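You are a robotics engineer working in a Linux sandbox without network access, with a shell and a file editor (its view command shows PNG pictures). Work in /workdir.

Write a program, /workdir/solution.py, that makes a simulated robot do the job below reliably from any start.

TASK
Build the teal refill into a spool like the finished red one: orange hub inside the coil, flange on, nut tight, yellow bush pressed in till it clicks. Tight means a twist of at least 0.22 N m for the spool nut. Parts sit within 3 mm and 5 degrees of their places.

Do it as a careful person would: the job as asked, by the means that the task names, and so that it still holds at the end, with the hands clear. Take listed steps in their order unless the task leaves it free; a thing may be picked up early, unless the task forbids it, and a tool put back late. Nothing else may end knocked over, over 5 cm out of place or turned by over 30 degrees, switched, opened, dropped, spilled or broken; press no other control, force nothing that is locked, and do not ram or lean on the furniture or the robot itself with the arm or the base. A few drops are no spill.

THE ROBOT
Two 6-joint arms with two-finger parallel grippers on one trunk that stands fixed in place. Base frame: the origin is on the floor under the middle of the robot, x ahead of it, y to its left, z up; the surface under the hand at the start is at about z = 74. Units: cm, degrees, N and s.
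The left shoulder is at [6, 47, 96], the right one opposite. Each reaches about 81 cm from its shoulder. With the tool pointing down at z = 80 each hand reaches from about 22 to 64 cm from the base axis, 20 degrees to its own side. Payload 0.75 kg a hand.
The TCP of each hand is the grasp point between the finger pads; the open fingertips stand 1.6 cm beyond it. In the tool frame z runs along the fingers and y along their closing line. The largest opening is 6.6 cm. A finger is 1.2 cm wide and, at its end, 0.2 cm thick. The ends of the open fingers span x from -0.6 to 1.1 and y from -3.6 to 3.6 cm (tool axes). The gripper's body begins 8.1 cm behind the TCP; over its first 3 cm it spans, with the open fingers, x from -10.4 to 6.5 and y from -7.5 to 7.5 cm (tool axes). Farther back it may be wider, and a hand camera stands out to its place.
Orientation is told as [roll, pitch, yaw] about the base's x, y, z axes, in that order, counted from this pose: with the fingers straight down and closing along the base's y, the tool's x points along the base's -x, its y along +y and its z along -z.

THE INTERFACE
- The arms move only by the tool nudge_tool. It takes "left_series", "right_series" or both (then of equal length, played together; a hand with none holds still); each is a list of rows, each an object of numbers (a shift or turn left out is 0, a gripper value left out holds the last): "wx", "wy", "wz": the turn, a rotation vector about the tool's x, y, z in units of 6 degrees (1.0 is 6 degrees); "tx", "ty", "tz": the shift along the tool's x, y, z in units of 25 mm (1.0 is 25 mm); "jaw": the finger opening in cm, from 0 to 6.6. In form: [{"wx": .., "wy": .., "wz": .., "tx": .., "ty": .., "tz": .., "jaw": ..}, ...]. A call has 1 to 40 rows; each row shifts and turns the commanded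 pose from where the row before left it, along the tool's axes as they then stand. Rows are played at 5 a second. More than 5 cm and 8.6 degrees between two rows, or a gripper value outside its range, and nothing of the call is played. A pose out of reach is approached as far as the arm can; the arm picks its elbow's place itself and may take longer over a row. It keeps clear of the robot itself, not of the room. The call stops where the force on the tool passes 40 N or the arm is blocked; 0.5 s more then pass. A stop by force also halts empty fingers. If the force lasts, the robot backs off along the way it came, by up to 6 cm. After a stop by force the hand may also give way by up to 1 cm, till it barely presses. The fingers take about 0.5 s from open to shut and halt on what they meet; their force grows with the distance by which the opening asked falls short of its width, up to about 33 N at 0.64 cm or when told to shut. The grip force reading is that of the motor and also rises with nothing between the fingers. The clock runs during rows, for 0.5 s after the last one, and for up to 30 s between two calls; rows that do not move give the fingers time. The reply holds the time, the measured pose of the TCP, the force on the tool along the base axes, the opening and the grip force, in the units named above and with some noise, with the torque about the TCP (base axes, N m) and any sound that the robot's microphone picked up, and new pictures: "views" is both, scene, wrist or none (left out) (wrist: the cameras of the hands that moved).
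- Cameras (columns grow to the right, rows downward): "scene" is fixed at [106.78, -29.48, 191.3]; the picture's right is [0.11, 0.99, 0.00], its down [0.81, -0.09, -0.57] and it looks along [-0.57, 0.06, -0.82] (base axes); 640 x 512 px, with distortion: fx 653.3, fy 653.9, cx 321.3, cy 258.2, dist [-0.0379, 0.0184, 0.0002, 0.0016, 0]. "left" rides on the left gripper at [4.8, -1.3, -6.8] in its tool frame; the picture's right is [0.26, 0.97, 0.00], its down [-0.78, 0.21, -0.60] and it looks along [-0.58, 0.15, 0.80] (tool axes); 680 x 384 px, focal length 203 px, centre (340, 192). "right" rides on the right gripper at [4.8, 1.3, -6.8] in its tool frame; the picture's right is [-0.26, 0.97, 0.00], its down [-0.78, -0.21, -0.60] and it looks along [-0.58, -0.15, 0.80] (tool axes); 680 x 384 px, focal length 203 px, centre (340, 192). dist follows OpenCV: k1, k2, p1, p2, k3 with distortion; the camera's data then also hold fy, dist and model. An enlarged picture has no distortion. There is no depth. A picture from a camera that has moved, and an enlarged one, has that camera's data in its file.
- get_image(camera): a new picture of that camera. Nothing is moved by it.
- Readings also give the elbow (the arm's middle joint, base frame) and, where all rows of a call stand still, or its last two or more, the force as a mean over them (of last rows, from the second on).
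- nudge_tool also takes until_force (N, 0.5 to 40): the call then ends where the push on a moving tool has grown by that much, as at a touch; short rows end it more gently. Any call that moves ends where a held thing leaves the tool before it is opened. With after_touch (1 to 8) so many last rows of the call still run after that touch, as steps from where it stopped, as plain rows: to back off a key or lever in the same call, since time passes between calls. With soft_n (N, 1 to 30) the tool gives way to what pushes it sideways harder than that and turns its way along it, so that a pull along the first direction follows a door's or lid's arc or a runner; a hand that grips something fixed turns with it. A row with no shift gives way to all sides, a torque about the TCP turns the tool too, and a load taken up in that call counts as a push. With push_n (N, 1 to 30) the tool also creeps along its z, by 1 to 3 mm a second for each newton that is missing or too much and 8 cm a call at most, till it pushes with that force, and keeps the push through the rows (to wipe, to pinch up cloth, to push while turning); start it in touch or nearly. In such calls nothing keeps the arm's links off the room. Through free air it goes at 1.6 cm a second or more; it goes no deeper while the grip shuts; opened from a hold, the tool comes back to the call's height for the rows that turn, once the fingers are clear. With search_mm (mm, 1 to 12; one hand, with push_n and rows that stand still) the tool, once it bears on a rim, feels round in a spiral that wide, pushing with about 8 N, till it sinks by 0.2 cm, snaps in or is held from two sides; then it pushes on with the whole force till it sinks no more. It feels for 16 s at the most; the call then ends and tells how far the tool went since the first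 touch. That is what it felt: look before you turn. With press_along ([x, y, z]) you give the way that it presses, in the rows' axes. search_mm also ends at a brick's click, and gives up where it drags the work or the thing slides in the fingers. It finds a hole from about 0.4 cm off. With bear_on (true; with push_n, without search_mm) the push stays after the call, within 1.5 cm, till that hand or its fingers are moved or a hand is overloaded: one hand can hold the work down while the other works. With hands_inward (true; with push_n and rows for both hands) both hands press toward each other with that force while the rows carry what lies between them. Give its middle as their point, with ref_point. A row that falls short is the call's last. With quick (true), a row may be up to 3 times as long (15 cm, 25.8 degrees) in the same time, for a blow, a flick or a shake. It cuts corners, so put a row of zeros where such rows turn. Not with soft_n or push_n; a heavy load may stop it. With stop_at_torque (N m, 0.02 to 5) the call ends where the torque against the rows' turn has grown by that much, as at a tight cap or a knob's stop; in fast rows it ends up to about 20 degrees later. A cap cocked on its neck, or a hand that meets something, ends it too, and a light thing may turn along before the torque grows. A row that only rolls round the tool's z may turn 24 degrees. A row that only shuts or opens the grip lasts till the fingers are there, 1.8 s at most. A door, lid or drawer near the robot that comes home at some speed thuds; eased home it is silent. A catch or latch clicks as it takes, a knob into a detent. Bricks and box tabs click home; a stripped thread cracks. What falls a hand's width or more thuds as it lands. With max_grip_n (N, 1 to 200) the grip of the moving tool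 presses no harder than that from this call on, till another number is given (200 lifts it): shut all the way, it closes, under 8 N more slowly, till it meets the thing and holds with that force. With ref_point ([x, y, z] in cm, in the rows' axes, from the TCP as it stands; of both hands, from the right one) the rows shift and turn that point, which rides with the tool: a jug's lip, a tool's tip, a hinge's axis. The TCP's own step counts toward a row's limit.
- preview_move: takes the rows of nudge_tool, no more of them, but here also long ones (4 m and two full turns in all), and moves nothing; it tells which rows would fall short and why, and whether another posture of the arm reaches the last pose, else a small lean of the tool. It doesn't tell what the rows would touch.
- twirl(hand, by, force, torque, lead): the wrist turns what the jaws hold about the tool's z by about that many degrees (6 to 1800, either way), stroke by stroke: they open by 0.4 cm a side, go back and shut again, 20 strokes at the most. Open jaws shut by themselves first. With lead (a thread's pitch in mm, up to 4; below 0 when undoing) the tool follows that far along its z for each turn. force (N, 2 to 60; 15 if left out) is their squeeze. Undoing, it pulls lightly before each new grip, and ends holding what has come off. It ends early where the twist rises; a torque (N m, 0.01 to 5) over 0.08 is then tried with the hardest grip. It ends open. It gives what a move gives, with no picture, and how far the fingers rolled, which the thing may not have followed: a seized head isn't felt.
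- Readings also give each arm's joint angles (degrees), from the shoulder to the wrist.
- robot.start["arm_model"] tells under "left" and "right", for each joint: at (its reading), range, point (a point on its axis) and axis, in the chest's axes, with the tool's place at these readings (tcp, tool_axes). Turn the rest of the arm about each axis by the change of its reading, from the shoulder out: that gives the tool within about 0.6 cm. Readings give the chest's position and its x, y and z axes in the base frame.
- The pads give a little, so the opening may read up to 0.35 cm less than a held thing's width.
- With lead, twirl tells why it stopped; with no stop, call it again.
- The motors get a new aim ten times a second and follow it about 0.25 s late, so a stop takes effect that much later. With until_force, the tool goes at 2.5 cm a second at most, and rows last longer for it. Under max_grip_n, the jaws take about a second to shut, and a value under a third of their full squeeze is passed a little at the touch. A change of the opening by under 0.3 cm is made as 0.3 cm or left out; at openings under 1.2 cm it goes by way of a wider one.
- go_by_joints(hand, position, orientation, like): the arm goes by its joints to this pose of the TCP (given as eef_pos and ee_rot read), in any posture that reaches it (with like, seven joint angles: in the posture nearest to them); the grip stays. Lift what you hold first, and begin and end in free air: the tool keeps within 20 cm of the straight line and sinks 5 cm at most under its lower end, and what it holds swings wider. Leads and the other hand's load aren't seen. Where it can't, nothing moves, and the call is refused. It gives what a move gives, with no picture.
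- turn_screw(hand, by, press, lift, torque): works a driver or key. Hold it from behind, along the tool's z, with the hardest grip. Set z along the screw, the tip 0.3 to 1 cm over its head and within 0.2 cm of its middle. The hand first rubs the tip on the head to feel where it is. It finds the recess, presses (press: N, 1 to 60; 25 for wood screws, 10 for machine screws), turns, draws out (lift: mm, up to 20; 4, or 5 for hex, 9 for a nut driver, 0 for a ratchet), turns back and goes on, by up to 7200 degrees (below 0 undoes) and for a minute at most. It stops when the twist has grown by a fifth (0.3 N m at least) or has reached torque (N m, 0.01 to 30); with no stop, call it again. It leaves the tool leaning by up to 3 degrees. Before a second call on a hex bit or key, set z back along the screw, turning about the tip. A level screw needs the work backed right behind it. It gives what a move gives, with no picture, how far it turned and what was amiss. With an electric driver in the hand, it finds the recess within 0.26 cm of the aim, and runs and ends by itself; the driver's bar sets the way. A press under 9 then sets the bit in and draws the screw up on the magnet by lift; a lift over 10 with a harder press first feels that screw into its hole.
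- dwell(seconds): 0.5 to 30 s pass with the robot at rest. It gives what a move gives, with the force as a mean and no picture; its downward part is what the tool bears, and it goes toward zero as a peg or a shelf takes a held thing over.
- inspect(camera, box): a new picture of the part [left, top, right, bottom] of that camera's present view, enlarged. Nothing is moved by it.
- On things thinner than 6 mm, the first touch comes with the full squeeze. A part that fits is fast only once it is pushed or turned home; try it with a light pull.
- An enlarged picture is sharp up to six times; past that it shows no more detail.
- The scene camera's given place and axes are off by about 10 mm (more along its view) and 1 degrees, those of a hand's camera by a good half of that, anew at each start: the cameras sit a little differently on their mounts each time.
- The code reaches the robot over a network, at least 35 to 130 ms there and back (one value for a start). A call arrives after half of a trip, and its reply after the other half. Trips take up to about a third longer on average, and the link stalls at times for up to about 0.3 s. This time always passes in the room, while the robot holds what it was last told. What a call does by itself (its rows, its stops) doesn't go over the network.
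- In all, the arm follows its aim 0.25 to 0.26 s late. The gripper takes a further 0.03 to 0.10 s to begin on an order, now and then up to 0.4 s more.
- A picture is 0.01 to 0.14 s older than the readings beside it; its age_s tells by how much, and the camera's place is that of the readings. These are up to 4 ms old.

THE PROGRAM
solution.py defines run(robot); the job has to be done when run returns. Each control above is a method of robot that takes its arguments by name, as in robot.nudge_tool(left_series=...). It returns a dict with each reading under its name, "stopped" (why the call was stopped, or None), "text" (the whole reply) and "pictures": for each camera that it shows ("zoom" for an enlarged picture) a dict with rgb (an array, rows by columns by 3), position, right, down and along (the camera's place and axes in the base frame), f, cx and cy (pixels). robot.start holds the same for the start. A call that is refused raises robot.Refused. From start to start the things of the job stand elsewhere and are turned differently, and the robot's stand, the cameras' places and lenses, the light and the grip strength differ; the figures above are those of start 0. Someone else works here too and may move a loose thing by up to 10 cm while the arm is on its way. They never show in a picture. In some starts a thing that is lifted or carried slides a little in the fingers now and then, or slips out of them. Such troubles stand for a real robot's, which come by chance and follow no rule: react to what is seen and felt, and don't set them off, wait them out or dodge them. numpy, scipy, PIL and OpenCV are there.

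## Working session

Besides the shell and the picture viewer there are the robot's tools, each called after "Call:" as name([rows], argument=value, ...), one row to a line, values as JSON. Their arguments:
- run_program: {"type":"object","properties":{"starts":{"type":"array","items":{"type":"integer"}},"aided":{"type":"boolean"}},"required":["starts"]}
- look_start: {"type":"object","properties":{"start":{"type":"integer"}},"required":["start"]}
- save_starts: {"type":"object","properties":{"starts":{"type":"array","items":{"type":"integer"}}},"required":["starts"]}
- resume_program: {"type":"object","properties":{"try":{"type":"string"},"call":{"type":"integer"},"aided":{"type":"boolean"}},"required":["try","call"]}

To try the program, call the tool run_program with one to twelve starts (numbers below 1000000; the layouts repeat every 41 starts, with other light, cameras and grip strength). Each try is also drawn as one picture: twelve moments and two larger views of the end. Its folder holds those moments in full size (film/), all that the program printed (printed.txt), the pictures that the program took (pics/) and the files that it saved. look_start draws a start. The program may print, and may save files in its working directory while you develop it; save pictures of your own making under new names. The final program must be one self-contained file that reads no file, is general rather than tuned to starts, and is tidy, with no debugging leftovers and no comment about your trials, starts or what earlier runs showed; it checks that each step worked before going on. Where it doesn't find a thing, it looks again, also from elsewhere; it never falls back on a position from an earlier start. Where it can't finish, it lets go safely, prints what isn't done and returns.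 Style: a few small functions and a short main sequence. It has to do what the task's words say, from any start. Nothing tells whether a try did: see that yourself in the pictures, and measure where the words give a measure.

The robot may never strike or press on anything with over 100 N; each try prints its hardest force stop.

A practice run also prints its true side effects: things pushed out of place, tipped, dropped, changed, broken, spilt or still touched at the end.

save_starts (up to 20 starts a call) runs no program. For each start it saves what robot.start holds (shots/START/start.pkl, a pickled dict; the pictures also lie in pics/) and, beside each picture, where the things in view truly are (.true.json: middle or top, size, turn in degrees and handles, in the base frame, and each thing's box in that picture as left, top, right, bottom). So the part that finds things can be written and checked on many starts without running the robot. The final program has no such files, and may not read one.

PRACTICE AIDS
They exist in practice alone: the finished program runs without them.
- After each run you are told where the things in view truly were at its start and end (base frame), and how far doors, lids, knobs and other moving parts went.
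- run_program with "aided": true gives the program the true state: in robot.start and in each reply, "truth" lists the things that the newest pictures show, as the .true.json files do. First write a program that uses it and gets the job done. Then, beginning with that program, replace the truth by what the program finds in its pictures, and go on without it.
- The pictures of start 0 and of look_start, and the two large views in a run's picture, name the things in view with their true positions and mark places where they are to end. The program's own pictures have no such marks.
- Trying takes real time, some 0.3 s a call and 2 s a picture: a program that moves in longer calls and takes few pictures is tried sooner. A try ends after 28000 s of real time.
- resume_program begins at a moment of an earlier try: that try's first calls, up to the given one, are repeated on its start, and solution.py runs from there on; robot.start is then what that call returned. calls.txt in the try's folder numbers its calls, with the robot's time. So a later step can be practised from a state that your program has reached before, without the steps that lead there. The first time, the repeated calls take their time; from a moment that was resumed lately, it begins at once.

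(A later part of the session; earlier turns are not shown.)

```bash
cd /workdir && cat src/e_survey.py; cat src/b_vision.py
```

```text
# ---------------------------------------------------------------- finding things by their colours

CELL = 0.25
GRID = np.stack(np.meshgrid(np.arange(14, 92, CELL), np.arange(-86, 50, CELL), indexing="ij"), -1)

# How a part stands out: its height above the table, a measure of its colour, its inner and outer radius.
MARKS = {
    "half": (0.4, lambda r, g, b: np.minimum(r, b), 5.7, 7.0),
    "flange": (0.4, lambda r, g, b: np.minimum(r, b), 5.7, 7.0),
    "coil": (3.6, lambda r, g, b: np.minimum(g, b) - r, 3.0, 6.2),
    "hub": (3.2, lambda r, g, b: np.maximum(np.minimum(r - g, g - b), 0), 0, 2.6),
    "nut": (1.6, lambda r, g, b: -np.maximum(r, b), 1.1, 2.2),
    "bush": (2.3, lambda r, g, b: np.maximum(g - b - np.abs(r - g), 0), 0, 1.25),
}


class Survey:
    """A whole picture seen from above: where the table is bare, and where the finished spool stands."""

    def __init__(self, picture):
        self.picture = picture
        tone, shown = self.from_above(0)
        bright, tint = tone.mean(2), tone - tone.mean(2, keepdims=True)
        grey = shown & (norm(tint, axis=2) < 20) & (bright > 110)
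        self.bare = (shown & (norm(tint - np.median(tint[grey], axis=0), axis=2) < 10)
                     & (bright > 0.65 * np.median(bright[grey])))
        _, labels = cv2.connectedComponents(cv2.erode(self.bare.astype(np.uint8), np.ones((9, 9))))
        hull = cv2.convexHull(np.argwhere(labels == 1 + np.bincount(labels.ravel())[1:].argmax())[:, ::-1])
        self.table = cv2.dilate(cv2.fillConvexPoly(np.zeros(bright.shape, np.uint8), hull, 1), np.ones((9, 9))) > 0
        self.bare &= self.table
        tone = self.from_above(4.4)[0]
        red = np.clip(tone[..., 0] - tone[..., 1] - 2 * np.abs(tone[..., 1] - tone[..., 2]), 0, 40)
        score = np.minimum(ring_mean(red, 3.8, 5.4), ring_mean(tone.min(2) - np.median(bright[grey]), 5.7, 7))
        score *= self.table
        self.finished = GRID.reshape(-1, 2)[score.argmax()] if score.max() > 4 else None

    def from_above(self, height):
        pixels = self.picture.project(np.dstack([GRID, np.full(GRID.shape[:2], TABLE_Z + height)])).astype(np.float32)
        return (cv2.remap(self.picture.tone, pixels[..., 0], pixels[..., 1], cv2.INTER_LINEAR,
                          borderMode=cv2.BORDER_REPLICATE), self.picture.shows(pixels, 0))

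    def places(self, name, level, count=5):
        """The likeliest places of a part whose mark is at that level, the best first."""
        height, (_, colour, inner, outer) = level - TABLE_Z, MARKS[name]
        tone, shown = self.from_above(height)
        shade = colour(*cv2.split(tone))
        around = [ring_mean(shade, outer + 0.4, outer + 1.4, sector) for sector in range(6)]
        score = (ring_mean(shade, inner, outer) - np.sort(around, axis=0)[3:5].mean(0)) * (0.4 + 0.6 * self.table) * shown
        if self.finished is not None:
            eye = self.picture.eye
            for top in (2, 4.4, 8):
                seen = eye[:2] + (self.finished - eye[:2]) * (eye[2] - level) / (eye[2] - TABLE_Z - top)
                score[norm(GRID - seen, axis=2) < 6] = 0
        places = []
        for _ in range(count):
            places.append(GRID.reshape(-1, 2)[score.argmax()])
            score[norm(GRID - places[-1], axis=2) < max(outer, 2.5)] = 0
        return places


def ring_mean(image, inner, outer, sector=None):
    """The mean over a ring, or over a sixth of it, round each cell."""
    y, x = np.mgrid[-40:41, -40:41] * CELL
    ring = (np.hypot(x, y) >= inner) & (np.hypot(x, y) <= outer)
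    if sector is not None:
        ring &= np.floor(np.arctan2(y, x) / np.pi * 3) % 6 == sector
    return cv2.filter2D(image.astype(np.float32), -1, (ring / ring.sum()).astype(np.float32))

# ---------------------------------------------------------------- shapes

class Shape:
    """A turned part: the rings (r, z) that show as edges, the mouth of its bore first; the tubes
    (r in, r out, z0, z1) it is made of; its upright walls (r, z0, z1); the levels of its lobed outline;
    and the rims (r, z) that show only against what lies behind them."""

    def __init__(self, rings, tubes, walls=(), lobes=(), rims=()):
        self.rings, self.tubes, self.walls, self.lobes, self.rims = rings, tubes, walls, lobes, rims
        self.radius = NUT_LOBE if lobes else max(r for r, _ in rings)
        self.height = rings[0][1]
        self.spin = 30 if lobes else 1

    def hides(self, points, eye, slack=0.04):
        """Which points (in the part's frame) the part hides from the eye."""
        hidden, ray = np.zeros(len(points), bool), eye - points
        rise = np.where(np.abs(ray[:, 2]) < 1e-6, 1e-6, ray[:, 2])
        nearest = -(points[:, :2] * ray[:, :2]).sum(1) / ((ray[:, :2] ** 2).sum(1) + 1e-9)
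        for inner, outer, low, high in self.tubes:
            ends = np.sort(np.clip((np.array([[low + slack], [high - slack]]) - points[:, 2]) / rise, 0, 1), axis=0)
            at = np.vstack([ends, np.clip(nearest, *ends)])
            radii = norm(points[:, :2] + at[..., None] * ray[:, :2], axis=2)
            hidden |= (ends[1] > ends[0]) & (radii[2] < outer - slack) & (radii[:2].max(0) > inner + slack)
        return hidden

    def outline(self, eye):
        """Points and tangents of the edges that the eye sees, in the part's frame, and which are of the bore."""
        points, tangents = [], []
        for r, z in [*self.rings, *self.rims]:
            a = np.linspace(0, 2 * np.pi, int(40 + 14 * r), endpoint=False)
            if (r, z) in self.rims:
                a = a[eye[0] * np.cos(a) + eye[1] * np.sin(a) < r]
            points.append(np.c_[r * np.cos(a), r * np.sin(a), np.full(len(a), z)])
            tangents.append(np.c_[-np.sin(a), np.cos(a), 0 * a])
        for r, low, high in self.walls:
            if np.hypot(*eye[:2]) > 1.1 * r:
                for sign in (-1, 1):
                    a = np.arctan2(eye[1], eye[0]) + sign * np.arccos(r / np.hypot(*eye[:2]))
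                    z = np.linspace(low, high, int(5 + 3 * (high - low)))[1:-1]
                    points.append(np.c_[np.full((len(z), 2), [r * np.cos(a), r * np.sin(a)]), z])
                    tangents.append(np.tile(UP, (len(z), 1)))
        for z in self.lobes:
            a = np.arange(17) * np.pi / 8
            corners = np.c_[np.cos(a), np.sin(a), 0 * a] * np.resize([NUT_LOBE, NUT_VALLEY], 17)[:, None] + z * UP
            for share in (0.2, 0.35, 0.5, 0.65, 0.8):
                points.append(corners[:-1] + share * np.diff(corners, axis=0))
                tangents.append(unit(np.diff(corners, axis=0)))
        bore = np.arange(sum(map(len, points))) < len(points[0])
        points, tangents = np.vstack(points), np.vstack(tangents)
        seen = ~self.hides(points, eye)
        return points[seen], tangents[seen], bore[seen]


class Fingers:
    """The two fingers at an opening, in the tool's frame."""

    radius, spin, lobes = 3.5, 1, ()

    def __init__(self, gap):
        self.gap = gap

    def corners(self, sign, length):
        """The finger's corners at its tip and so far behind it: inner near, inner far, outer near, outer far."""
        tip = np.array([[0.82, 0, 1.6], [-0.15, 0, 1.6], [0.82, 0.28, 1.6], [-0.15, 0.28, 1.6]])
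        taper = np.array([[0.2, 0.092, -1], [-0.353, 0.092, -1], [0.197, 0.418, -1], [-0.353, 0.418, -1]])
        return (np.vstack([tip, tip + length * taper]) + [0, self.gap / 2, 0]) * [1, sign, 1]

    def outline(self, eye):
        share = np.linspace(0.1, 0.9, 18)[:, None]
        lines = [self.corners(sign, 2.0)[pair] for sign in (-1, 1) for pair in ([0, 1], [1, 5], [2, 6])]
        points = np.vstack([a + share * (b - a) for a, b in lines])
        return points, np.repeat([unit(b - a) for a, b in lines], len(share), axis=0), points[:, 2] > 1.59


NUT_LOBE, NUT_VALLEY = 2.3, 1.96
SHAPES = {
    "half": Shape([(0.735, 7.6), (7, 0.4), (2.65, 0.4)],
                  [(0, 7, 0, 0.4), (0, 2.6, 0.3, 0.85), (0.735, 1.1, 0.7, 7.5)], [(1.1, 1.0, 7.2)]),
    "coil": Shape([(2.7, 3.62), (2.95, 3.62), (2.7, -0.02), (6.19, 0.05)], [(2.7, 6.15, 0, 3.6)], [(6.2, 0, 3.6)], rims=[(6.18, 3.55)]),
    "hub": Shape([(1.15, 4.6), (2.62, 3), (2.62, 0), (1.7, 3), (1.7, 4.6), (1.15, 0)],
                 [(1.15, 2.62, 0, 3), (1.15, 1.7, 2.9, 4.6)], [(2.62, 0, 3), (1.7, 3, 4.6)]),
    "flange": Shape([(1.75, 1.73), (7, 0.4), (2.5, 0.4), (2.5, 1.73)], [(1.75, 7, 0, 0.4), (1.75, 2.5, 0.3, 1.73)]),
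    "nut": Shape([(1.125, 1.4), (1.125, 0)], [(1.125, 2.1, 0, 1.4)], lobes=(1.4, 0)),
    "bush": Shape([(0.4, 2), (1.25, 2), (1.25, 1), (0.7, 1), (0.6, 0), (0.4, 0)],
                  [(0.4, 1.25, 1, 2), (0.4, 0.6, 0, 1.1)], [(1.25, 1, 2), (0.7, 0.2, 1)]),
}


# ---------------------------------------------------------------- pictures

def without_windings(tone):
    """Paints the coil in one colour, so that its windings are not taken for edges."""
    red, green, blue = cv2.split(cv2.GaussianBlur(tone, (0, 0), 0.7))
    teal = np.clip(((np.minimum(green, blue) - red) / green - 0.06) / 0.09, 0, 1)[..., None]
    return tone + teal * (np.float32([110, 190, 185]) - tone)


class Picture:
    """A picture with its camera. The pose's axes are the picture's right, its down and the line of sight."""

    def __init__(self, data, pose=None):
        self.pose = self.pose_of(data) if pose is None else pose
        self.rgb = np.asarray(data["rgb"])
        self.size = np.array(self.rgb.shape[1::-1])
        self.f, self.centre = data["f"], np.array([data["cx"], data["cy"]], float) - 0.5
        self.k1, self.k2 = data.get("dist", (0, 0))[:2]
        self.tone = cv2.GaussianBlur(without_windings(16 * np.sqrt(self.rgb.astype(np.float32) + 8)), (0, 0), 0.9)
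        self.covered = np.zeros(self.rgb.shape[:2], np.uint8)

    @staticmethod
    def pose_of(data):
        return make_pose(data["position"],
                         Rotation.from_matrix(np.c_[data["right"], data["down"], data["along"]]).as_matrix())

    @property
    def eye(self):
        return self.pose[:3, 3]

    def project(self, points):
        local = (points - self.eye) @ self.pose[:3, :3]
        flat = local[..., :2] / np.maximum(local[..., 2:], 0.05)
        r2 = np.minimum((flat ** 2).sum(-1, keepdims=True), 1)
        return self.centre + self.f * flat * (1 + self.k1 * r2 + self.k2 * r2 ** 2)

    def on_level(self, pixels, z):
        """Where the rays through these pixels meet the level z."""
        flat = (np.asarray(pixels, float) - self.centre) / self.f
        r2 = (flat ** 2).sum(-1, keepdims=True)
        flat = flat / (1 + self.k1 * r2 + self.k2 * r2 ** 2)
        rays = np.concatenate([flat, np.ones_like(r2)], -1) @ self.pose[:3, :3].T
        return self.eye + rays * (z - self.eye[2]) / np.minimum(rays[..., 2:], -1e-3)

    def shows(self, pixels, margin=3):
        inside = ((pixels > margin) & (pixels < self.size - 1 - margin)).all(-1)
        at = np.clip(pixels, 0, self.size - 1).astype(int)
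        return inside & (self.covered[at[..., 1], at[..., 0]] == 0)

    def cover(self, corners):
        """Marks the hull of these points as not to be looked at."""
        hull = cv2.convexHull(np.clip(self.project(corners), -9000, 9000).astype(np.int32))
        cv2.fillConvexPoly(self.covered, hull, 1)

    def edges(self, pixels, normals, width):
        """Offset and strength of the best edge within width pixels along each normal."""
        steps = np.arange(-width - 1, width + 1.01, 0.5)
        across = normals[:, ::-1] * [-1, 1]
        profile = 0
        for side in (-1.5, 0, 1.5):
            at = ((pixels + side * across)[:, None] + steps[:, None] * normals[:, None]).astype(np.float32)
            profile = profile + cv2.remap(self.tone, at[..., 0], at[..., 1], cv2.INTER_LINEAR,
                                          borderMode=cv2.BORDER_REPLICATE) / 3
        slope = norm(profile[:, 2:] - profile[:, :-2], axis=2)
        before, here, after = slope[:, :-2], slope[:, 1:-1], slope[:, 2:]
        merit = ((here >= before) & (here > after)) * np.sqrt(here) * np.exp(-(steps[2:-2] / width) ** 2)
        pick = np.arange(len(pixels)), merit.argmax(1)
        fine = 0.25 * (before - after)[pick] / np.minimum((before - 2 * here + after)[pick], -1e-6)
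        return steps[2:-2][pick[1]] + np.clip(fine, -0.25, 0.25), here[pick] * (merit[pick] > 0)

    def edge_maps(self, shrink):
        """For eight directions, how much each place of the shrunken picture looks like an edge across it."""
        small = cv2.resize(self.tone, None, fx=1 / shrink, fy=1 / shrink, interpolation=cv2.INTER_AREA)
        gx, gy = cv2.Sobel(small, cv2.CV_32F, 1, 0) / 8, cv2.Sobel(small, cv2.CV_32F, 0, 1) / 8
        slopes = [norm(gx * np.cos(a) + gy * np.sin(a), axis=2) for a in np.arange(8) * np.pi / 8]
        maps = []
        for k in range(8):
            clear = np.maximum(slopes[k] - 2 * slopes[(k + 4) % 8], 0).astype(np.float32)
            maps.append(np.pad(cv2.GaussianBlur(clear / (clear + 6), (0, 0), 0.9), 1))
        return np.array(maps)


class Fit:
    """A pose fitted to a picture: the share and number of its edge points that were found, the share of
    those at the bore, and the pose's covariance."""

    def __init__(self, pose, share=0.0, count=0, bore=0.0, covariance=None):
        self.pose, self.share, self.count, self.bore, self.covariance = pose, share, count, bore, covariance
        self.good, self.merit = share > 0.42 and count > 35, share * count * (1 + bore)


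def visible_outline(picture, shape, pose, blockers, width=0):
    """The edge points that the picture shows: in the part's frame, as pixels, their normals, which are the bore's.
    Of two edges that run within width pixels of each other, the later one is left out."""
    points, tangents, bore = shape.outline(apply(inv(pose), picture.eye))
    world = apply(pose, points)
    pixels = picture.project(world)
    keep = picture.shows(pixels)
    for other, other_pose in blockers:
        keep &= ~other.hides(apply(inv(other_pose), world), apply(inv(other_pose), picture.eye), -0.03)
    along = unit(picture.project(apply(pose, points + 0.01 * tangents)) - pixels)
    normals, spacing = along[:, ::-1] * [1, -1], 0.17 * picture.f / norm(pose[:3, 3] - picture.eye)
    apart = pixels[:, None] - pixels
    twins = (np.abs((apart * normals[:, None]).sum(2)) < width) & (np.abs((apart * along[:, None]).sum(2)) < spacing)
    twins &= (cdist(points, points) > 0.4) & keep
    keep &= ~np.tril(twins).any(1)
    return points[keep], pixels[keep], normals[keep], bore[keep]


def refine(picture, shape, pose, sigma, blockers, widths):
    """Fits the shape's edges to the picture's. sigma: how far the pose may be off (cm, degrees of tilt)."""
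    expected = pose
    axes = np.kron(np.eye(2), pose[:3, :3])
    stiffness = axes / np.r_[[sigma[0]] * 3, np.radians([sigma[1], sigma[1], shape.spin])] ** 2 @ axes.T
    for width in widths:
        points, pixels, normals, bore = visible_outline(picture, shape, pose, blockers, width + 1)
        if len(points) < 12:
            return Fit(pose)
        offset, strength = picture.edges(pixels, normals, width)
        targets, trust = pixels + offset[:, None] * normals, strength ** 2 / (strength ** 2 + 16)
        for _ in range(4):
            world = apply(pose, points)
            now = picture.project(world)
            miss = ((targets - now) * normals).sum(1)
            slope = np.stack([((picture.project(world + e) - now) * normals).sum(1) for e in 1e-3 * np.eye(3)], 1) * 1e3
            jacobian = np.c_[slope, np.cross(world - pose[:3, 3], slope)]
            weight = trust / (1 + (miss / (0.4 * width)) ** 2) ** 2
            normal = jacobian.T @ (weight[:, None] * jacobian) + stiffness
            step = np.linalg.solve(normal, jacobian.T @ (weight * miss) + stiffness @ difference(expected, pose))
            pose = make_pose(pose[:3, 3] + step[:3], turn(step[3:]) @ pose[:3, :3])
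    found = (np.abs(miss) < 0.8) & (strength > 2.5)
    return Fit(pose, found.mean(), int(found.sum()), found[bore].sum() / max(bore.sum(), 8), inv(normal))


def candidates(picture, shape, pose, reach, depth, blockers, count=4):
    """The poses within reach (across the view) and depth (along it) whose edges match the picture best."""
    sight = pose[:3, 3] - picture.eye
    distance = norm(sight)
    zoom = picture.f / max(sight @ picture.pose[:3, 2], 1.0)
    shrink = max(1.0, reach * zoom / 22, min(shape.radius / 45, reach / 4) * zoom)
    maps, step = picture.edge_maps(shrink), 1.4 * shrink / zoom
    grid = np.arange(-np.ceil(reach / step), np.ceil(reach / step) + 1) * step
    first = unit(np.cross(sight, picture.pose[:3, 1]))
    across = (grid[:, None, None] * first + grid[:, None] * np.cross(unit(sight), first)).reshape(-1, 3)
    levels = int(np.ceil(depth * shape.radius / distance / step))
    scored = []
    for spin in np.radians(np.arange(0, 45, 7.5) if shape.lobes else [0]):
        spun = pose @ make_pose(rotation=turn(spin * UP))
        points, _, normals, _ = visible_outline(picture, shape, spun, blockers)
        if len(points) < 12:
            continue
        thin = slice(None, None, 1 + len(points) // 160)
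        bins = np.round(np.arctan2(normals[thin, 1], normals[thin, 0]) / np.pi * 8).astype(int) % 8
        for farther in np.linspace(-depth, depth, 2 * levels + 1):
            shifts = across + farther * unit(sight)
            pixels = picture.project(apply(spun, points[thin]) + shifts[:, None])
            at = np.clip((pixels + 0.5) / shrink + 1, 0, np.array(maps.shape[:0:-1]) - 1).astype(int)
            score = maps[bins, at[..., 1], at[..., 0]].mean(1)
            scored += [(score[k], make_pose(shifts[k]) @ spun) for k in np.argsort(-score)[:12]]
    best = []
    for _, candidate in sorted(scored, key=lambda entry: -entry[0]):
        if len(best) < count and all(norm(candidate[:3, 3] - other[:3, 3]) > 2 * step for other in best):
            best.append(candidate)
    return best, shrink


def locate(picture, shape, pose, reach, depth, tilt, blockers=()):
    """Finds the shape near an expected pose."""
    starts, shrink = candidates(picture, shape, pose, reach, depth, blockers)
    widths = [w for w in shrink * np.array([4, 3, 2, 1.2]) if w > 3] + [3, 2, 1.5]
    fits = [refine(picture, shape, start, (max(reach, depth), tilt), blockers, widths) for start in [pose] + starts]
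    return max(fits, key=lambda fit: fit.merit)
```

Call:
run_program(starts=[91,96,97,98,100,101,123,124,125,126,127,128], aided=true)

```text
start 91: the program ran to its end; ended at 468 s after 364 calls; force stops 0; side effects: none; picture: runs/038_start91/film.png
truly, at the start (base frame, cm): empty spool half middle [46.1, -28.0, 77.8], turned -90.0 degrees; teal refill coil middle [51.3, -10.8, 75.8], turned 132.0 degrees; orange hub middle [48.1, 6.5, 76.7], turned -96.0 degrees; top flange middle [42.9, -50.2, 74.9], turned 171.0 degrees; spool nut middle [40.9, 7.3, 75.1], turned -96.0 degrees; yellow bush middle [35.5, 7.8, 75.5], turned -96.0 degrees; purple parts tray middle [42.7, 7.1, 74.7], turned -96.0 degrees
truly, at the end (base frame, cm): empty spool half middle [48.0, -27.3, 77.8], turned 77.0 degrees; teal refill coil middle [48.0, -27.3, 76.2], turned -78.0 degrees; orange hub middle [48.0, -27.3, 77.3], turned 17.0 degrees; top flange middle [48.0, -27.3, 78.9], turned 8.0 degrees; spool nut middle [48.0, -27.3, 80.5], turned 32.0 degrees; yellow bush middle [48.0, -27.3, 81.6], turned -134.0 degrees; purple parts tray middle [42.8, 7.2, 74.7], turned -96.0 degrees; finished red spool middle [66.5, -36.9, 78.3], turned -91.0 degrees

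start 96: the program ran to its end; ended at 780 s after 545 calls; force stops 0; side effects: none; picture: runs/038_start96/film.png
truly, at the start (base frame, cm): empty spool half middle [56.1, -23.0, 77.8], turned -90.0 degrees; teal refill coil middle [52.8, -5.7, 75.8], turned -146.0 degrees; orange hub middle [59.6, 11.1, 76.7], turned -94.0 degrees; top flange middle [50.5, -40.2, 74.9], turned -179.0 degrees; spool nut middle [52.3, 11.5, 75.1], turned -94.0 degrees; yellow bush middle [46.9, 11.9, 75.5], turned -94.0 degrees; purple parts tray middle [54.1, 11.4, 74.7], turned -94.0 degrees
truly, at the end (base frame, cm): empty spool half middle [53.8, -22.3, 77.8], turned 91.0 degrees; teal refill coil middle [53.9, -22.3, 76.2], turned 22.0 degrees; orange hub middle [53.9, -22.3, 77.3], turned 34.0 degrees; top flange middle [53.8, -22.3, 78.9], turned -3.0 degrees; spool nut middle [53.8, -22.3, 80.5], turned 32.0 degrees; yellow bush middle [53.8, -22.3, 81.6], turned 140.0 degrees; purple parts tray middle [54.3, 11.3, 74.7], turned -94.0 degrees

start 97: the program ran to its end; ended at 148 s after 126 calls; force stops 0; side effects: rf hub is still touched; picture: runs/038_start97/film.png
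truly, at the start (base frame, cm): empty spool half middle [56.3, -31.7, 77.8], turned 19.0 degrees; teal refill coil middle [50.0, -11.1, 75.8], turned -171.0 degrees; orange hub middle [57.8, 7.4, 76.7], turned -85.0 degrees; top flange middle [58.3, -53.9, 74.9], turned 160.0 degrees; spool nut middle [50.5, 6.8, 75.1], turned -85.0 degrees; yellow bush middle [45.1, 6.4, 75.5], turned -85.0 degrees; purple parts tray middle [52.3, 7.0, 74.7], turned -85.0 degrees
truly, at the end (base frame, cm): empty spool half middle [56.6, -31.7, 77.8], turned 19.0 degrees; teal refill coil middle [56.6, -31.6, 76.2], turned 157.0 degrees; orange hub middle [13.5, 11.0, 85.6], turned -129.0 degrees; top flange middle [58.3, -53.9, 74.9], turned 160.0 degrees; spool nut middle [50.5, 6.8, 75.1], turned -85.0 degrees; yellow bush middle [45.1, 6.4, 75.5], turned -85.0 degrees; purple parts tray middle [52.3, 7.0, 74.7], turned -85.0 degrees
Stopped: the left hand fell short: out of reach. Not done: hub inside the coil, flange on, nut on the spindle, nut tight, bush in the spindle, bush clicked home.
The hands are not clear: the left hand fell short: out of reach.

start 98: the program ran to its end; ended at 502 s after 394 calls; force stops 0; side effects: none; picture: runs/038_start98/film.png
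truly, at the start (base frame, cm): empty spool half middle [53.3, -29.8, 77.8], turned 25.0 degrees; teal refill coil middle [48.4, -12.0, 75.8], turned -178.0 degrees; orange hub middle [54.4, 5.5, 76.7], turned -93.0 degrees; top flange middle [53.0, -52.8, 74.9], turned -26.0 degrees; spool nut middle [47.1, 5.9, 75.1], turned -93.0 degrees; yellow bush middle [41.7, 6.1, 75.5], turned -93.0 degrees; purple parts tray middle [48.9, 5.8, 74.7], turned -93.0 degrees
truly, at the end (base frame, cm): empty spool half middle [55.7, -28.9, 77.8], turned 170.0 degrees; teal refill coil middle [55.7, -28.9, 76.2], turned -54.0 degrees; orange hub middle [55.7, -28.9, 77.3], turned -10.0 degrees; top flange middle [55.6, -28.9, 78.9], turned 148.0 degrees; spool nut middle [55.7, -28.9, 80.5], turned -10.0 degrees; yellow bush middle [55.7, -28.9, 81.6], turned -130.0 degrees; purple parts tray middle [48.9, 5.8, 74.7], turned -93.0 degrees

start 100: the program ran to its end; ended at 462 s after 365 calls; force stops 0; side effects: none; picture: runs/038_start100/film.png
truly, at the start (base frame, cm): empty spool half middle [51.1, -33.0, 77.8], turned -90.0 degrees; teal refill coil middle [52.3, -15.0, 75.8], turned 172.0 degrees; orange hub middle [53.7, 2.1, 76.7], turned -84.0 degrees; top flange middle [43.3, -54.4, 74.9], turned -74.0 degrees; spool nut middle [46.4, 1.3, 75.1], turned -84.0 degrees; yellow bush middle [41.1, 0.7, 75.5], turned -84.0 degrees; purple parts tray middle [48.2, 1.5, 74.7], turned -84.0 degrees
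truly, at the end (base frame, cm): empty spool half middle [53.9, -30.7, 77.8], turned 41.0 degrees; teal refill coil middle [53.8, -30.7, 76.2], turned -73.0 degrees; orange hub middle [53.9, -30.7, 77.3], turned -10.0 degrees; top flange middle [53.9, -30.7, 78.9], turned 85.0 degrees; spool nut middle [53.9, -30.7, 80.5], turned -7.0 degrees; yellow bush middle [53.9, -30.7, 81.6], turned -120.0 degrees; purple parts tray middle [48.4, 1.7, 74.7], turned -85.0 degrees

start 101: the program ran to its end; ended at 561 s after 448 calls; force stops 0; side effects: none; picture: runs/038_start101/film.png
truly, at the start (base frame, cm): empty spool half middle [45.5, -19.7, 77.8], turned 162.0 degrees; teal refill coil middle [50.0, -2.2, 75.8], turned -82.0 degrees; orange hub middle [52.4, 15.9, 76.7], turned -87.0 degrees; top flange middle [52.8, -40.9, 74.9], turned -41.0 degrees; spool nut middle [45.1, 15.6, 75.1], turned -87.0 degrees; yellow bush middle [39.7, 15.3, 75.5], turned -87.0 degrees; purple parts tray middle [46.9, 15.7, 74.7], turned -87.0 degrees
truly, at the end (base frame, cm): empty spool half middle [47.7, -19.0, 77.8], turned -45.0 degrees; teal refill coil middle [47.7, -18.9, 76.2], turned 56.0 degrees; orange hub middle [47.7, -19.0, 77.3], turned 14.0 degrees; top flange middle [47.8, -19.0, 78.9], turned 147.0 degrees; spool nut middle [47.7, -19.0, 80.5], turned 11.0 degrees; yellow bush middle [47.7, -19.0, 81.6], turned -126.0 degrees; purple parts tray middle [46.9, 15.6, 74.7], turned -87.0 degrees

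start 123: the program ran to its end; ended at 445 s after 370 calls; force stops 0; side effects: none; picture: runs/038_start123/film.png
truly, at the start (base frame, cm): empty spool half middle [49.3, -26.8, 77.8], turned 91.0 degrees; teal refill coil middle [43.3, -7.7, 75.8], turned -95.0 degrees; orange hub middle [47.6, 7.0, 76.7], turned -90.0 degrees; top flange middle [43.9, -50.5, 74.9], turned -81.0 degrees; spool nut middle [40.3, 7.0, 75.1], turned -90.0 degrees; yellow bush middle [34.9, 7.0, 75.5], turned -90.0 degrees; purple parts tray middle [42.1, 7.0, 74.7], turned -90.0 degrees
truly, at the end (base frame, cm): empty spool half middle [51.5, -26.0, 77.8], turned -93.0 degrees; teal refill coil middle [51.6, -26.0, 76.2], turned 58.0 degrees; orange hub middle [51.6, -26.0, 77.3], turned 24.0 degrees; top flange middle [51.5, -26.0, 78.9], turned 126.0 degrees; spool nut middle [51.5, -26.0, 80.5], turned 30.0 degrees; yellow bush middle [51.5, -26.0, 81.6], turned -134.0 degrees; purple parts tray middle [42.1, 7.0, 74.7], turned -90.0 degrees

start 124: the program ran to its end; ended at 614 s after 485 calls; force stops 0; side effects: none; picture: runs/038_start124/film.png
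truly, at the start (base frame, cm): empty spool half middle [47.5, -23.9, 77.8], turned -85.0 degrees; teal refill coil middle [53.9, -6.6, 75.8], turned -75.0 degrees; orange hub middle [53.2, 12.5, 76.7], turned -81.0 degrees; top flange middle [48.5, -49.1, 74.9], turned 71.0 degrees; spool nut middle [46.0, 11.4, 75.1], turned -81.0 degrees; yellow bush middle [40.6, 10.6, 75.5], turned -81.0 degrees; purple parts tray middle [47.7, 11.7, 74.7], turned -81.0 degrees
truly, at the end (base frame, cm): empty spool half middle [49.1, -23.0, 77.8], turned 62.0 degrees; teal refill coil middle [49.1, -23.1, 76.2], turned 61.0 degrees; orange hub middle [49.1, -23.0, 77.3], turned 11.0 degrees; top flange middle [49.1, -23.0, 78.9], turned -111.0 degrees; spool nut middle [49.1, -23.0, 80.5], turned 6.0 degrees; yellow bush middle [49.1, -23.0, 81.6], turned -128.0 degrees; purple parts tray middle [47.7, 11.7, 74.7], turned -81.0 degrees

start 125: the program ran to its end; ended at 595 s after 451 calls; force stops 0; side effects: none; picture: runs/038_start125/film.png
truly, at the start (base frame, cm): empty spool half middle [53.5, -32.4, 77.8], turned 97.0 degrees; teal refill coil middle [54.0, -7.7, 75.8], turned 86.0 degrees; orange hub middle [58.4, 7.7, 76.7], turned -84.0 degrees; top flange middle [60.2, -50.0, 74.9], turned -81.0 degrees; spool nut middle [51.2, 7.0, 75.1], turned -84.0 degrees; yellow bush middle [45.8, 6.4, 75.5], turned -84.0 degrees; purple parts tray middle [52.9, 7.2, 74.7], turned -84.0 degrees
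truly, at the end (base frame, cm): empty spool half middle [55.8, -32.4, 77.8], turned -96.0 degrees; teal refill coil middle [55.8, -32.5, 76.2], turned -131.0 degrees; orange hub middle [55.8, -32.5, 77.3], turned 28.0 degrees; top flange middle [55.8, -32.5, 78.9], turned 111.0 degrees; spool nut middle [55.8, -32.4, 80.5], turned 20.0 degrees; yellow bush middle [55.8, -32.4, 81.6], turned -144.0 degrees; purple parts tray middle [53.0, 7.2, 74.7], turned -84.0 degrees

start 126: the program ran to its end; ended at 421 s after 329 calls; force stops 0; side effects: none; picture: runs/038_start126/film.png
truly, at the start (base frame, cm): empty spool half middle [37.0, -37.8, 77.8], turned 178.0 degrees; teal refill coil middle [44.0, -19.5, 75.8], turned 41.0 degrees; orange hub middle [42.3, -2.5, 76.7], turned -89.0 degrees; top flange middle [38.6, -61.7, 74.9], turned -115.0 degrees; spool nut middle [35.0, -2.7, 75.1], turned -89.0 degrees; yellow bush middle [29.6, -2.9, 75.5], turned -89.0 degrees; purple parts tray middle [36.8, -2.7, 74.7], turned -89.0 degrees; finished red spool middle [62.1, -46.6, 78.3], turned -97.0 degrees
truly, at the end (base frame, cm): empty spool half middle [38.1, -37.0, 77.8], turned -11.0 degrees; teal refill coil middle [38.1, -37.1, 76.2], turned -167.0 degrees; orange hub middle [38.1, -37.0, 77.3], turned 53.0 degrees; top flange middle [38.1, -36.9, 78.9], turned 95.0 degrees; spool nut middle [38.1, -37.0, 80.5], turned 37.0 degrees; yellow bush middle [38.1, -37.0, 81.6], turned -135.0 degrees; purple parts tray middle [36.8, -2.7, 74.7], turned -88.0 degrees; finished red spool middle [62.1, -46.6, 78.3], turned -97.0 degrees

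start 127: the program ran to its end; ended at 578 s after 493 calls; force stops 0; side effects: none; picture: runs/038_start127/film.png
truly, at the start (base frame, cm): empty spool half middle [50.0, -29.0, 77.8], turned -113.0 degrees; teal refill coil middle [47.2, -3.8, 75.8], turned 16.0 degrees; orange hub middle [57.9, 12.8, 76.7], turned -86.0 degrees; top flange middle [57.2, -48.8, 74.9], turned 97.0 degrees; spool nut middle [50.6, 12.3, 75.1], turned -86.0 degrees; yellow bush middle [45.2, 12.0, 75.5], turned -86.0 degrees; purple parts tray middle [52.4, 12.5, 74.7], turned -86.0 degrees
truly, at the end (base frame, cm): empty spool half middle [53.0, -28.2, 77.8], turned 25.0 degrees; teal refill coil middle [52.9, -28.3, 76.2], turned 133.0 degrees; orange hub middle [53.0, -28.2, 77.3], turned -2.0 degrees; top flange middle [53.0, -28.3, 78.9], turned -87.0 degrees; spool nut middle [53.0, -28.2, 80.5], turned -8.0 degrees; yellow bush middle [53.0, -28.2, 81.6], turned -136.0 degrees; purple parts tray middle [52.3, 12.4, 74.7], turned -86.0 degrees

start 128: the program ran to its end; ended at 459 s after 383 calls; force stops 0; side effects: none; picture: runs/038_start128/film.png
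truly, at the start (base frame, cm): empty spool half middle [49.2, -30.6, 77.8], turned -29.0 degrees; teal refill coil middle [51.3, -11.3, 75.8], turned -82.0 degrees; orange hub middle [48.1, 8.0, 76.7], turned -78.0 degrees; top flange middle [48.7, -50.8, 74.9], turned 22.0 degrees; spool nut middle [41.0, 6.4, 75.1], turned -78.0 degrees; yellow bush middle [35.7, 5.3, 75.5], turned -78.0 degrees; purple parts tray middle [42.7, 6.8, 74.7], turned -78.0 degrees; finished red spool middle [69.5, -36.7, 78.3], turned -96.0 degrees
truly, at the end (base frame, cm): empty spool half middle [52.4, -29.7, 77.8], turned 117.0 degrees; teal refill coil middle [52.4, -29.7, 76.2], turned 47.0 degrees; orange hub middle [52.5, -29.7, 77.3], turned 1.0 degrees; top flange middle [52.5, -29.7, 78.9], turned -155.0 degrees; spool nut middle [52.4, -29.7, 80.5], turned 4.0 degrees; yellow bush middle [52.4, -29.7, 81.6], turned -121.0 degrees; purple parts tray middle [42.9, 7.0, 74.7], turned -78.0 degrees
```

```bash
cd /workdir && tail -n +1 runs/038_start97/log.txt | grep -v "fit[0-9]" | tail -50 | cut -c1-220; tail -32 runs/038_start97/calls.log | cut -c1-200
```

```text
[12]       REJECTED scene bush
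[27] DRAW_HALF_NEAR half
[27] PUT_ON coil
[27] PICK right coil (np.float64(-15.0), 0, 1)
[32] TROUBLE in pick the coil is not where it was
[32] TROUBLE in put_on the coil is not where it was
[32] RECOVER coil False
[36] SEARCH coil
[39] PUT_ON coil
[39] PICK right coil (np.float64(0.0), 0, -1)
[44]    settle 0: [ 0.06  0.1  -0.08] -> [ 0.06  0.1  -0.08] [ 0.2 -0.1  0.2]
[46]    settle 0: [ 0.05 -0.03 -0.02] -> [ 0.05 -0.03 -0.02] [ 0.2 -0.2 -0. ]
[51] CARRY_TO_SPOOL right coil
[56]   REL carry_to_spool coil [ 0.05 -0.11  9.67] [-0.16  0.19] | T [ 0.1  -0.1   9.69] tilt 0 yaw 157.0; half [56.3, -31.7] yaw 19.0
[56] LOWER right coil
[62]    settle 1: [0.14 0.09 0.05] -> [0.03 0.03 0.08] [ 0.1 -0.2  0.1]
[66] GOT_DOWN right coil
[67]   REL got_down coil [0.17 0.15 0.47] [ 0.36 -0.26] | T [0.   0.   0.39] tilt 0 yaw 156.0; half [56.5, -31.6] yaw 19.0
[67]   REL lower coil [0.17 0.15 0.47] [ 0.36 -0.26] | T [0.   0.   0.39] tilt 0 yaw 156.0; half [56.5, -31.6] yaw 19.0
[72]   REL confirm coil [0.02 0.13 0.48] [ 0.01 -0.05] | T [0.   0.1  0.39] tilt 0 yaw 157.0; half [56.6, -31.7] yaw 19.0
[72] PUT_ON hub
[75] MOVE_TO_SPOT left hub (np.float64(-45.0), 32, 0) [14.75  9.25 74.  ]
[75] PICK left hub (np.float64(-45.0), 32, 0)
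[82]    settle 2: [ 0.19 -0.13  0.32] -> [-0.16  0.06 -0.28] [0.3 0.4 0.3]
[86]    settle 2: [ 0.13 -0.08  0.25] -> [-0.07  0.04 -0.02] [-0.2  0.   0.2]
[94]   !! nudge_tool {}  ["left hand out of reach, approached as far as the arm can: row 3 (row 3: the arm would meet the robot's body; short by 1.4 cm and 0.0 degrees)"]
[94] TROUBLE in move_to_spot the left hand fell short: out of reach
[94] TROUBLE in put_on the left hand fell short: out of reach
[94] RECOVER hub False
[98]   !! nudge_tool {}  ["left hand out of reach, approached as far as the arm can: row 2 (row 2: the arm would meet the robot's body; short by 1.2 cm and 0.0 degrees)"]
[98] TROUBLE in recover the left hand fell short: out of reach
[98] RECOVER hub False
[102]   !! nudge_tool {}  ["left hand out of reach, approached as far as the arm can: row 1 (row 1: the arm would meet the robot's body; short by 0.8 cm and 1.0 degrees)"]
[102] TROUBLE in recover the left hand fell short: out of reach
[102] RECOVER hub True
[106]   !! nudge_tool {}  ["left hand out of reach, approached as far as the arm can: row 2 (row 2: the arm would meet the robot's body; short by 1.2 cm and 0.0 degrees)"]
[106] TROUBLE in recover the left hand fell short: out of reach
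[106] RECOVER hub False
[110]   !! nudge_tool {}  ["left hand out of reach, approached as far as the arm can: row 2 (row 2: the arm would meet the robot's body; short by 1.1 cm and 0.0 degrees)"]
[110] TROUBLE in recover the left hand fell short: out of reach
[110] RECOVER hub False
[114]   !! nudge_tool {}  ["left hand out of reach, approached as far as the arm can: row 2 (row 2: the arm would meet the robot's body; short by 1.0 cm and 0.0 degrees)"]
[114] TROUBLE in recover the left hand fell short: out of reach
[114] RECOVER hub True
[118]   !! nudge_tool {}  ["left hand out of reach, approached as far as the arm can: row 2 (row 2: the arm would meet the robot's body; short by 1.1 cm and 0.0 degrees)"]
[118] TROUBLE in recover the left hand fell short: out of reach
[118] RECOVER hub False
[122]   !! nudge_tool {}  ["left hand out of reach, approached as far as the arm can: row 2 (row 2: the arm would meet the robot's body; short by 1.2 cm and 0.0 degrees)"]
[122] TROUBLE in recover the left hand fell short: out of reach
[126]   !! nudge_tool {}  ["left hand out of reach, approached as far as the arm can: row 1 (row 1: the arm would meet the robot's body; short by 0.4 cm and 1.0 degrees)"]
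[83] t103.3 nudge l n6  p[57.58, 7.98, 77.27] r[-2.9, -32.9, -77.3] F[-14.5, 8.0, 4.3] T[0.0, 0.03, 0.02] gap 6.59 gf 0.1
[85] t105.0 nudge l n3  p[57.96, 7.75, 77.73] r[-2.3, -33.4, -77.6] F[-17.1, 9.9, 2.7] T[-0.13, -0.15, 0.13] gap 6.59 gf 0.0
[86] t106.2 nudge l n3  p[57.79, 7.87, 77.56] r[-2.4, -32.8, -77.9] F[-15.4, 7.9, 3.8] T[-0.18, -0.22, 0.2] gap 6.59 gf 0.1
[87] t107.6 nudge l n3  p[57.82, 7.84, 77.55] r[-2.2, -32.7, -78.1] F[7.9, -4.0, 0.8] T[0.0, 0.22, -0.19] gap 5.12 gf 31.5
[88] t109.2 nudge l n5  p[57.62, 7.86, 80.38] r[-3.0, -32.7, -77.7] F[22.6, -12.5, -7.7] T[-0.22, -0.24, 0.22] gap 5.12 gf 31.4
[90] t111.5 nudge l n6  p[57.6, 7.96, 86.73] r[-2.6, -32.6, -77.9] F[8.2, -5.0, -8.6] T[-0.23, -0.21, 0.16] gap 5.12 gf 30.8
[92] t117.3 nudge l n24  p[15.27, 9.37, 86.87] r[-0.1, -32.1, -118.4] F[5.6, -10.0, -4.6] T[0.13, 0.2, -0.2] gap 5.12 gf 30.9
[94] t118.9 nudge l n7  p[15.23, 9.19, 86.42] r[-0.8, -33.3, -117.6] F[-2.6, 12.0, 23.6] T[0.3, 0.43, -0.31] gap 5.11 gf 31.1
[95] t120.1 nudge l n3  p[15.23, 9.18, 86.43] r[-0.7, -32.8, -117.7] F[-3.7, 3.9, 5.0] T[-0.17, 0.09, 0.15] gap 5.11 gf 30.0
[97] t121.6 nudge l n3  p[15.25, 9.15, 86.38] r[-2.1, -32.1, -116.6] F[-5.8, 8.2, 14.1] T[-0.39, -0.19, 0.39] gap 5.1 gf 30.0
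[98] t122.6 nudge l n6  p[15.25, 9.15, 86.37] r[-2.2, -32.3, -116.6] F[-0.7, 0.3, 16.9] T[-0.07, -0.21, 0.06] gap 5.1 gf 31.1
[99] t123.8 nudge l n3  p[15.3, 9.22, 86.38] r[-1.9, -31.7, -117.5] F[-2.5, 0.2, 1.7] T[-0.33, -0.2, 0.21] gap 5.1 gf 30.3
[101] t125.2 nudge l n3  p[15.41, 9.56, 86.38] r[-2.7, -31.9, -117.2] F[2.5, -10.8, 2.7] T[-0.24, -0.45, 0.03] gap 5.1 gf 31.1
[102] t126.1 nudge l n6  p[15.4, 9.57, 86.36] r[-2.7, -32.1, -117.2] F[1.3, -3.2, 12.6] T[-0.04, 0.07, -0.23] gap 5.1 gf 30.6
[103] t127.3 nudge l n3  p[15.41, 9.75, 86.43] r[-3.4, -31.8, -116.5] F[1.4, -5.4, -1.0] T[-0.29, -0.26, 0.18] gap 5.1 gf 30.3
[105] t128.7 nudge l n3  p[15.4, 10.33, 86.39] r[-2.8, -31.6, -116.8] F[3.3, -11.0, 2.9] T[-0.03, 0.11, -0.25] gap 5.1 gf 30.4
[106] t129.7 nudge l n6  p[15.39, 10.34, 86.37] r[-2.7, -31.8, -116.8] F[1.5, -2.7, 13.6] T[0.02, 0.03, -0.35] gap 5.1 gf 30.1
[107] t130.9 nudge l n3  p[15.4, 10.4, 86.42] r[-3.0, -31.3, -116.1] F[1.6, -6.2, -1.3] T[-0.28, -0.18, 0.17] gap 5.1 gf 30.4
[109] t132.3 nudge l n3  p[15.34, 10.64, 86.39] r[-2.2, -31.5, -116.8] F[5.3, -9.8, 1.2] T[-0.02, 0.13, -0.25] gap 5.1 gf 31.0
[110] t133.4 nudge l n6  p[15.33, 10.65, 86.37] r[-2.2, -31.6, -116.8] F[2.9, -1.1, 15.5] T[0.0, 0.07, -0.32] gap 5.1 gf 30.4
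[111] t134.6 nudge l n3  p[15.32, 10.73, 86.39] r[-2.8, -31.3, -116.1] F[0.6, -3.0, -0.7] T[-0.28, -0.13, 0.12] gap 5.1 gf 30.5
[113] t136.0 nudge l n3  p[15.16, 10.92, 86.39] r[-2.3, -31.7, -116.7] F[6.8, -9.1, 1.9] T[0.0, 0.04, -0.22] gap 5.1 gf 30.7
[114] t137.0 nudge l n6  p[15.15, 10.94, 86.37] r[-2.5, -31.9, -116.8] F[-1.8, 3.9, 14.0] T[-0.16, -0.54, 0.13] gap 5.1 gf 30.6
[115] t138.2 nudge l n3  p[15.12, 10.97, 86.41] r[-3.1, -31.6, -116.2] F[2.4, -2.5, -1.2] T[-0.3, -0.32, 0.23] gap 5.1 gf 30.5
[117] t139.7 nudge l n3  p[15.08, 11.01, 86.37] r[-2.5, -31.8, -116.7] F[8.9, -5.3, 5.0] T[0.07, -0.03, -0.21] gap 5.1 gf 30.6
[118] t140.7 nudge l n6  p[15.06, 11.0, 86.35] r[-2.4, -31.8, -116.7] F[6.5, 2.5, 16.2] T[0.02, -0.02, -0.19] gap 5.1 gf 30.3
[119] t141.9 nudge l n3  p[14.8, 10.99, 86.42] r[-3.2, -31.4, -116.3] F[4.2, 0.2, 0.3] T[-0.23, -0.33, 0.34] gap 5.1 gf 30.6
[121] t143.4 nudge l n3  p[14.2, 10.87, 86.38] r[-2.4, -32.0, -117.9] F[7.1, -5.0, 4.2] T[0.02, -0.1, -0.12] gap 5.1 gf 30.7
[122] t144.4 nudge l n6  p[14.07, 10.84, 86.38] r[-2.4, -32.1, -118.1] F[1.6, 7.7, 15.2] T[-0.03, -0.2, -0.01] gap 5.1 gf 30.3
[123] t145.7 nudge l n3  p[13.82, 10.85, 86.43] r[-3.4, -31.5, -117.6] F[1.0, 1.2, -0.2] T[-0.25, -0.32, 0.29] gap 5.1 gf 30.7
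[125] t147.1 nudge l n3  p[13.72, 10.89, 86.38] r[-3.0, -31.8, -118.3] F[3.3, -3.9, 3.6] T[0.03, 0.08, -0.18] gap 5.1 gf 30.7
[126] t147.9 nudge l n6  p[13.71, 10.88, 86.33] r[-3.1, -32.1, -118.2] F[-1.2, 7.9, 18.6] T[-0.09, -0.36, 0.06] gap 5.1 gf 30.5
```

View /workdir/runs/038_start97/film.png

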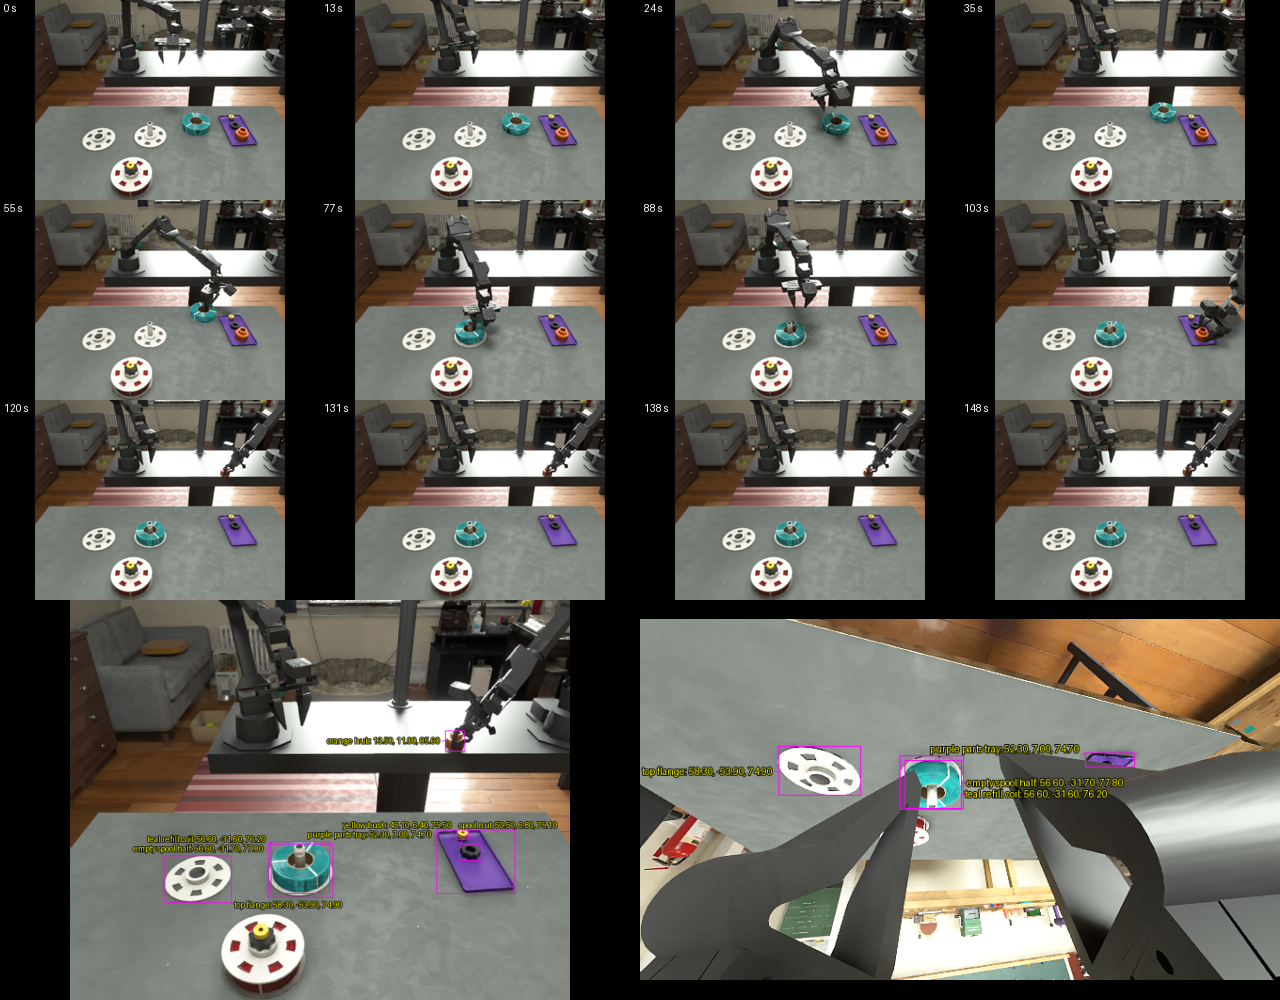

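```bash
cd /workdir && cat dev/util.py | head -40; ls runs/038_start97/pics | grep scene | head -12; sed -n 68,78p runs/038_start97/calls.txt | cut -c1-150
```

```text
import json,pickle,glob,os,sys,time,cv2,numpy as np
np.set_printoptions(suppress=True,linewidth=200,precision=2)
def lib(*names):
    g={}
    for f in sorted(glob.glob('/workdir/src/*.py')):
        if os.path.basename(f)[0] in names[0]: exec(compile(open(f).read(),f,'exec'),g)
    return g
def load(base):
    base=base[:-4] if base.endswith('.png') else base
    c=json.load(open(base+'.json')); c={k:(np.array(v) if isinstance(v,list) else v) for k,v in c.items()}
    c['rgb']=cv2.imread(base+'.png')[:,:,::-1].copy(); return c
def dots(im,uv,col=(0,255,0),r=10):
    for u,v in uv: cv2.circle(im,(int(u*16),int(v*16)),r,col,-1,cv2.LINE_AA,4)
def show(ims,cols,sc=1.0,out='/workdir/dev/z.png'):
    ims=[cv2.resize(i,None,fx=sc,fy=sc,interpolation=cv2.INTER_AREA) for i in ims]
    W=max(i.shape[1] for i in ims); rows=[]
    for k in range(0,len(ims),cols):
        r=ims[k:k+cols]; H=max(i.shape[0] for i in r); o=np.zeros((H,W*cols,3),np.uint8)
        for j,i in enumerate(r): o[:i.shape[0],j*W:j*W+i.shape[1]]=i
        rows.append(o)
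    cv2.imwrite(out,np.vstack(rows)[:,:,::-1])
def true_things(log0):
    return {t['name'].split()[-1]:t for t in log0}
import re
def picfile(run,call):
    run='/workdir/runs/'+run
    fs=sorted(glob.glob(run+'/pics/*.json')); calls=[l.split() for l in open(run+'/calls.txt') if re.search('inspect|get_image',l)]
    k=[int(c[0]) for c in calls].index(call); fs=[f for f in fs if not os.path.basename(f).startswith('000') and 'true' not in f]
    return fs[k][:-5]
000_scene.json
000_scene.png
006_scene.json
006_scene.png
043_scene.json
043_scene.png
089_scene.json
089_scene.png
114_scene.json
114_scene.png
118_scene.json
118_scene.png
68 82.1 s nudge_tool
69 83.7 s nudge_tool
70 85.3 s nudge_tool
71 85.4 s inspect
72 85.9 s inspect
73 87.7 s nudge_tool
74 90.8 s nudge_tool
75 90.8 s get_image
76 92.2 s nudge_tool
77 96.5 s nudge_tool
78 96.6 s inspect
```

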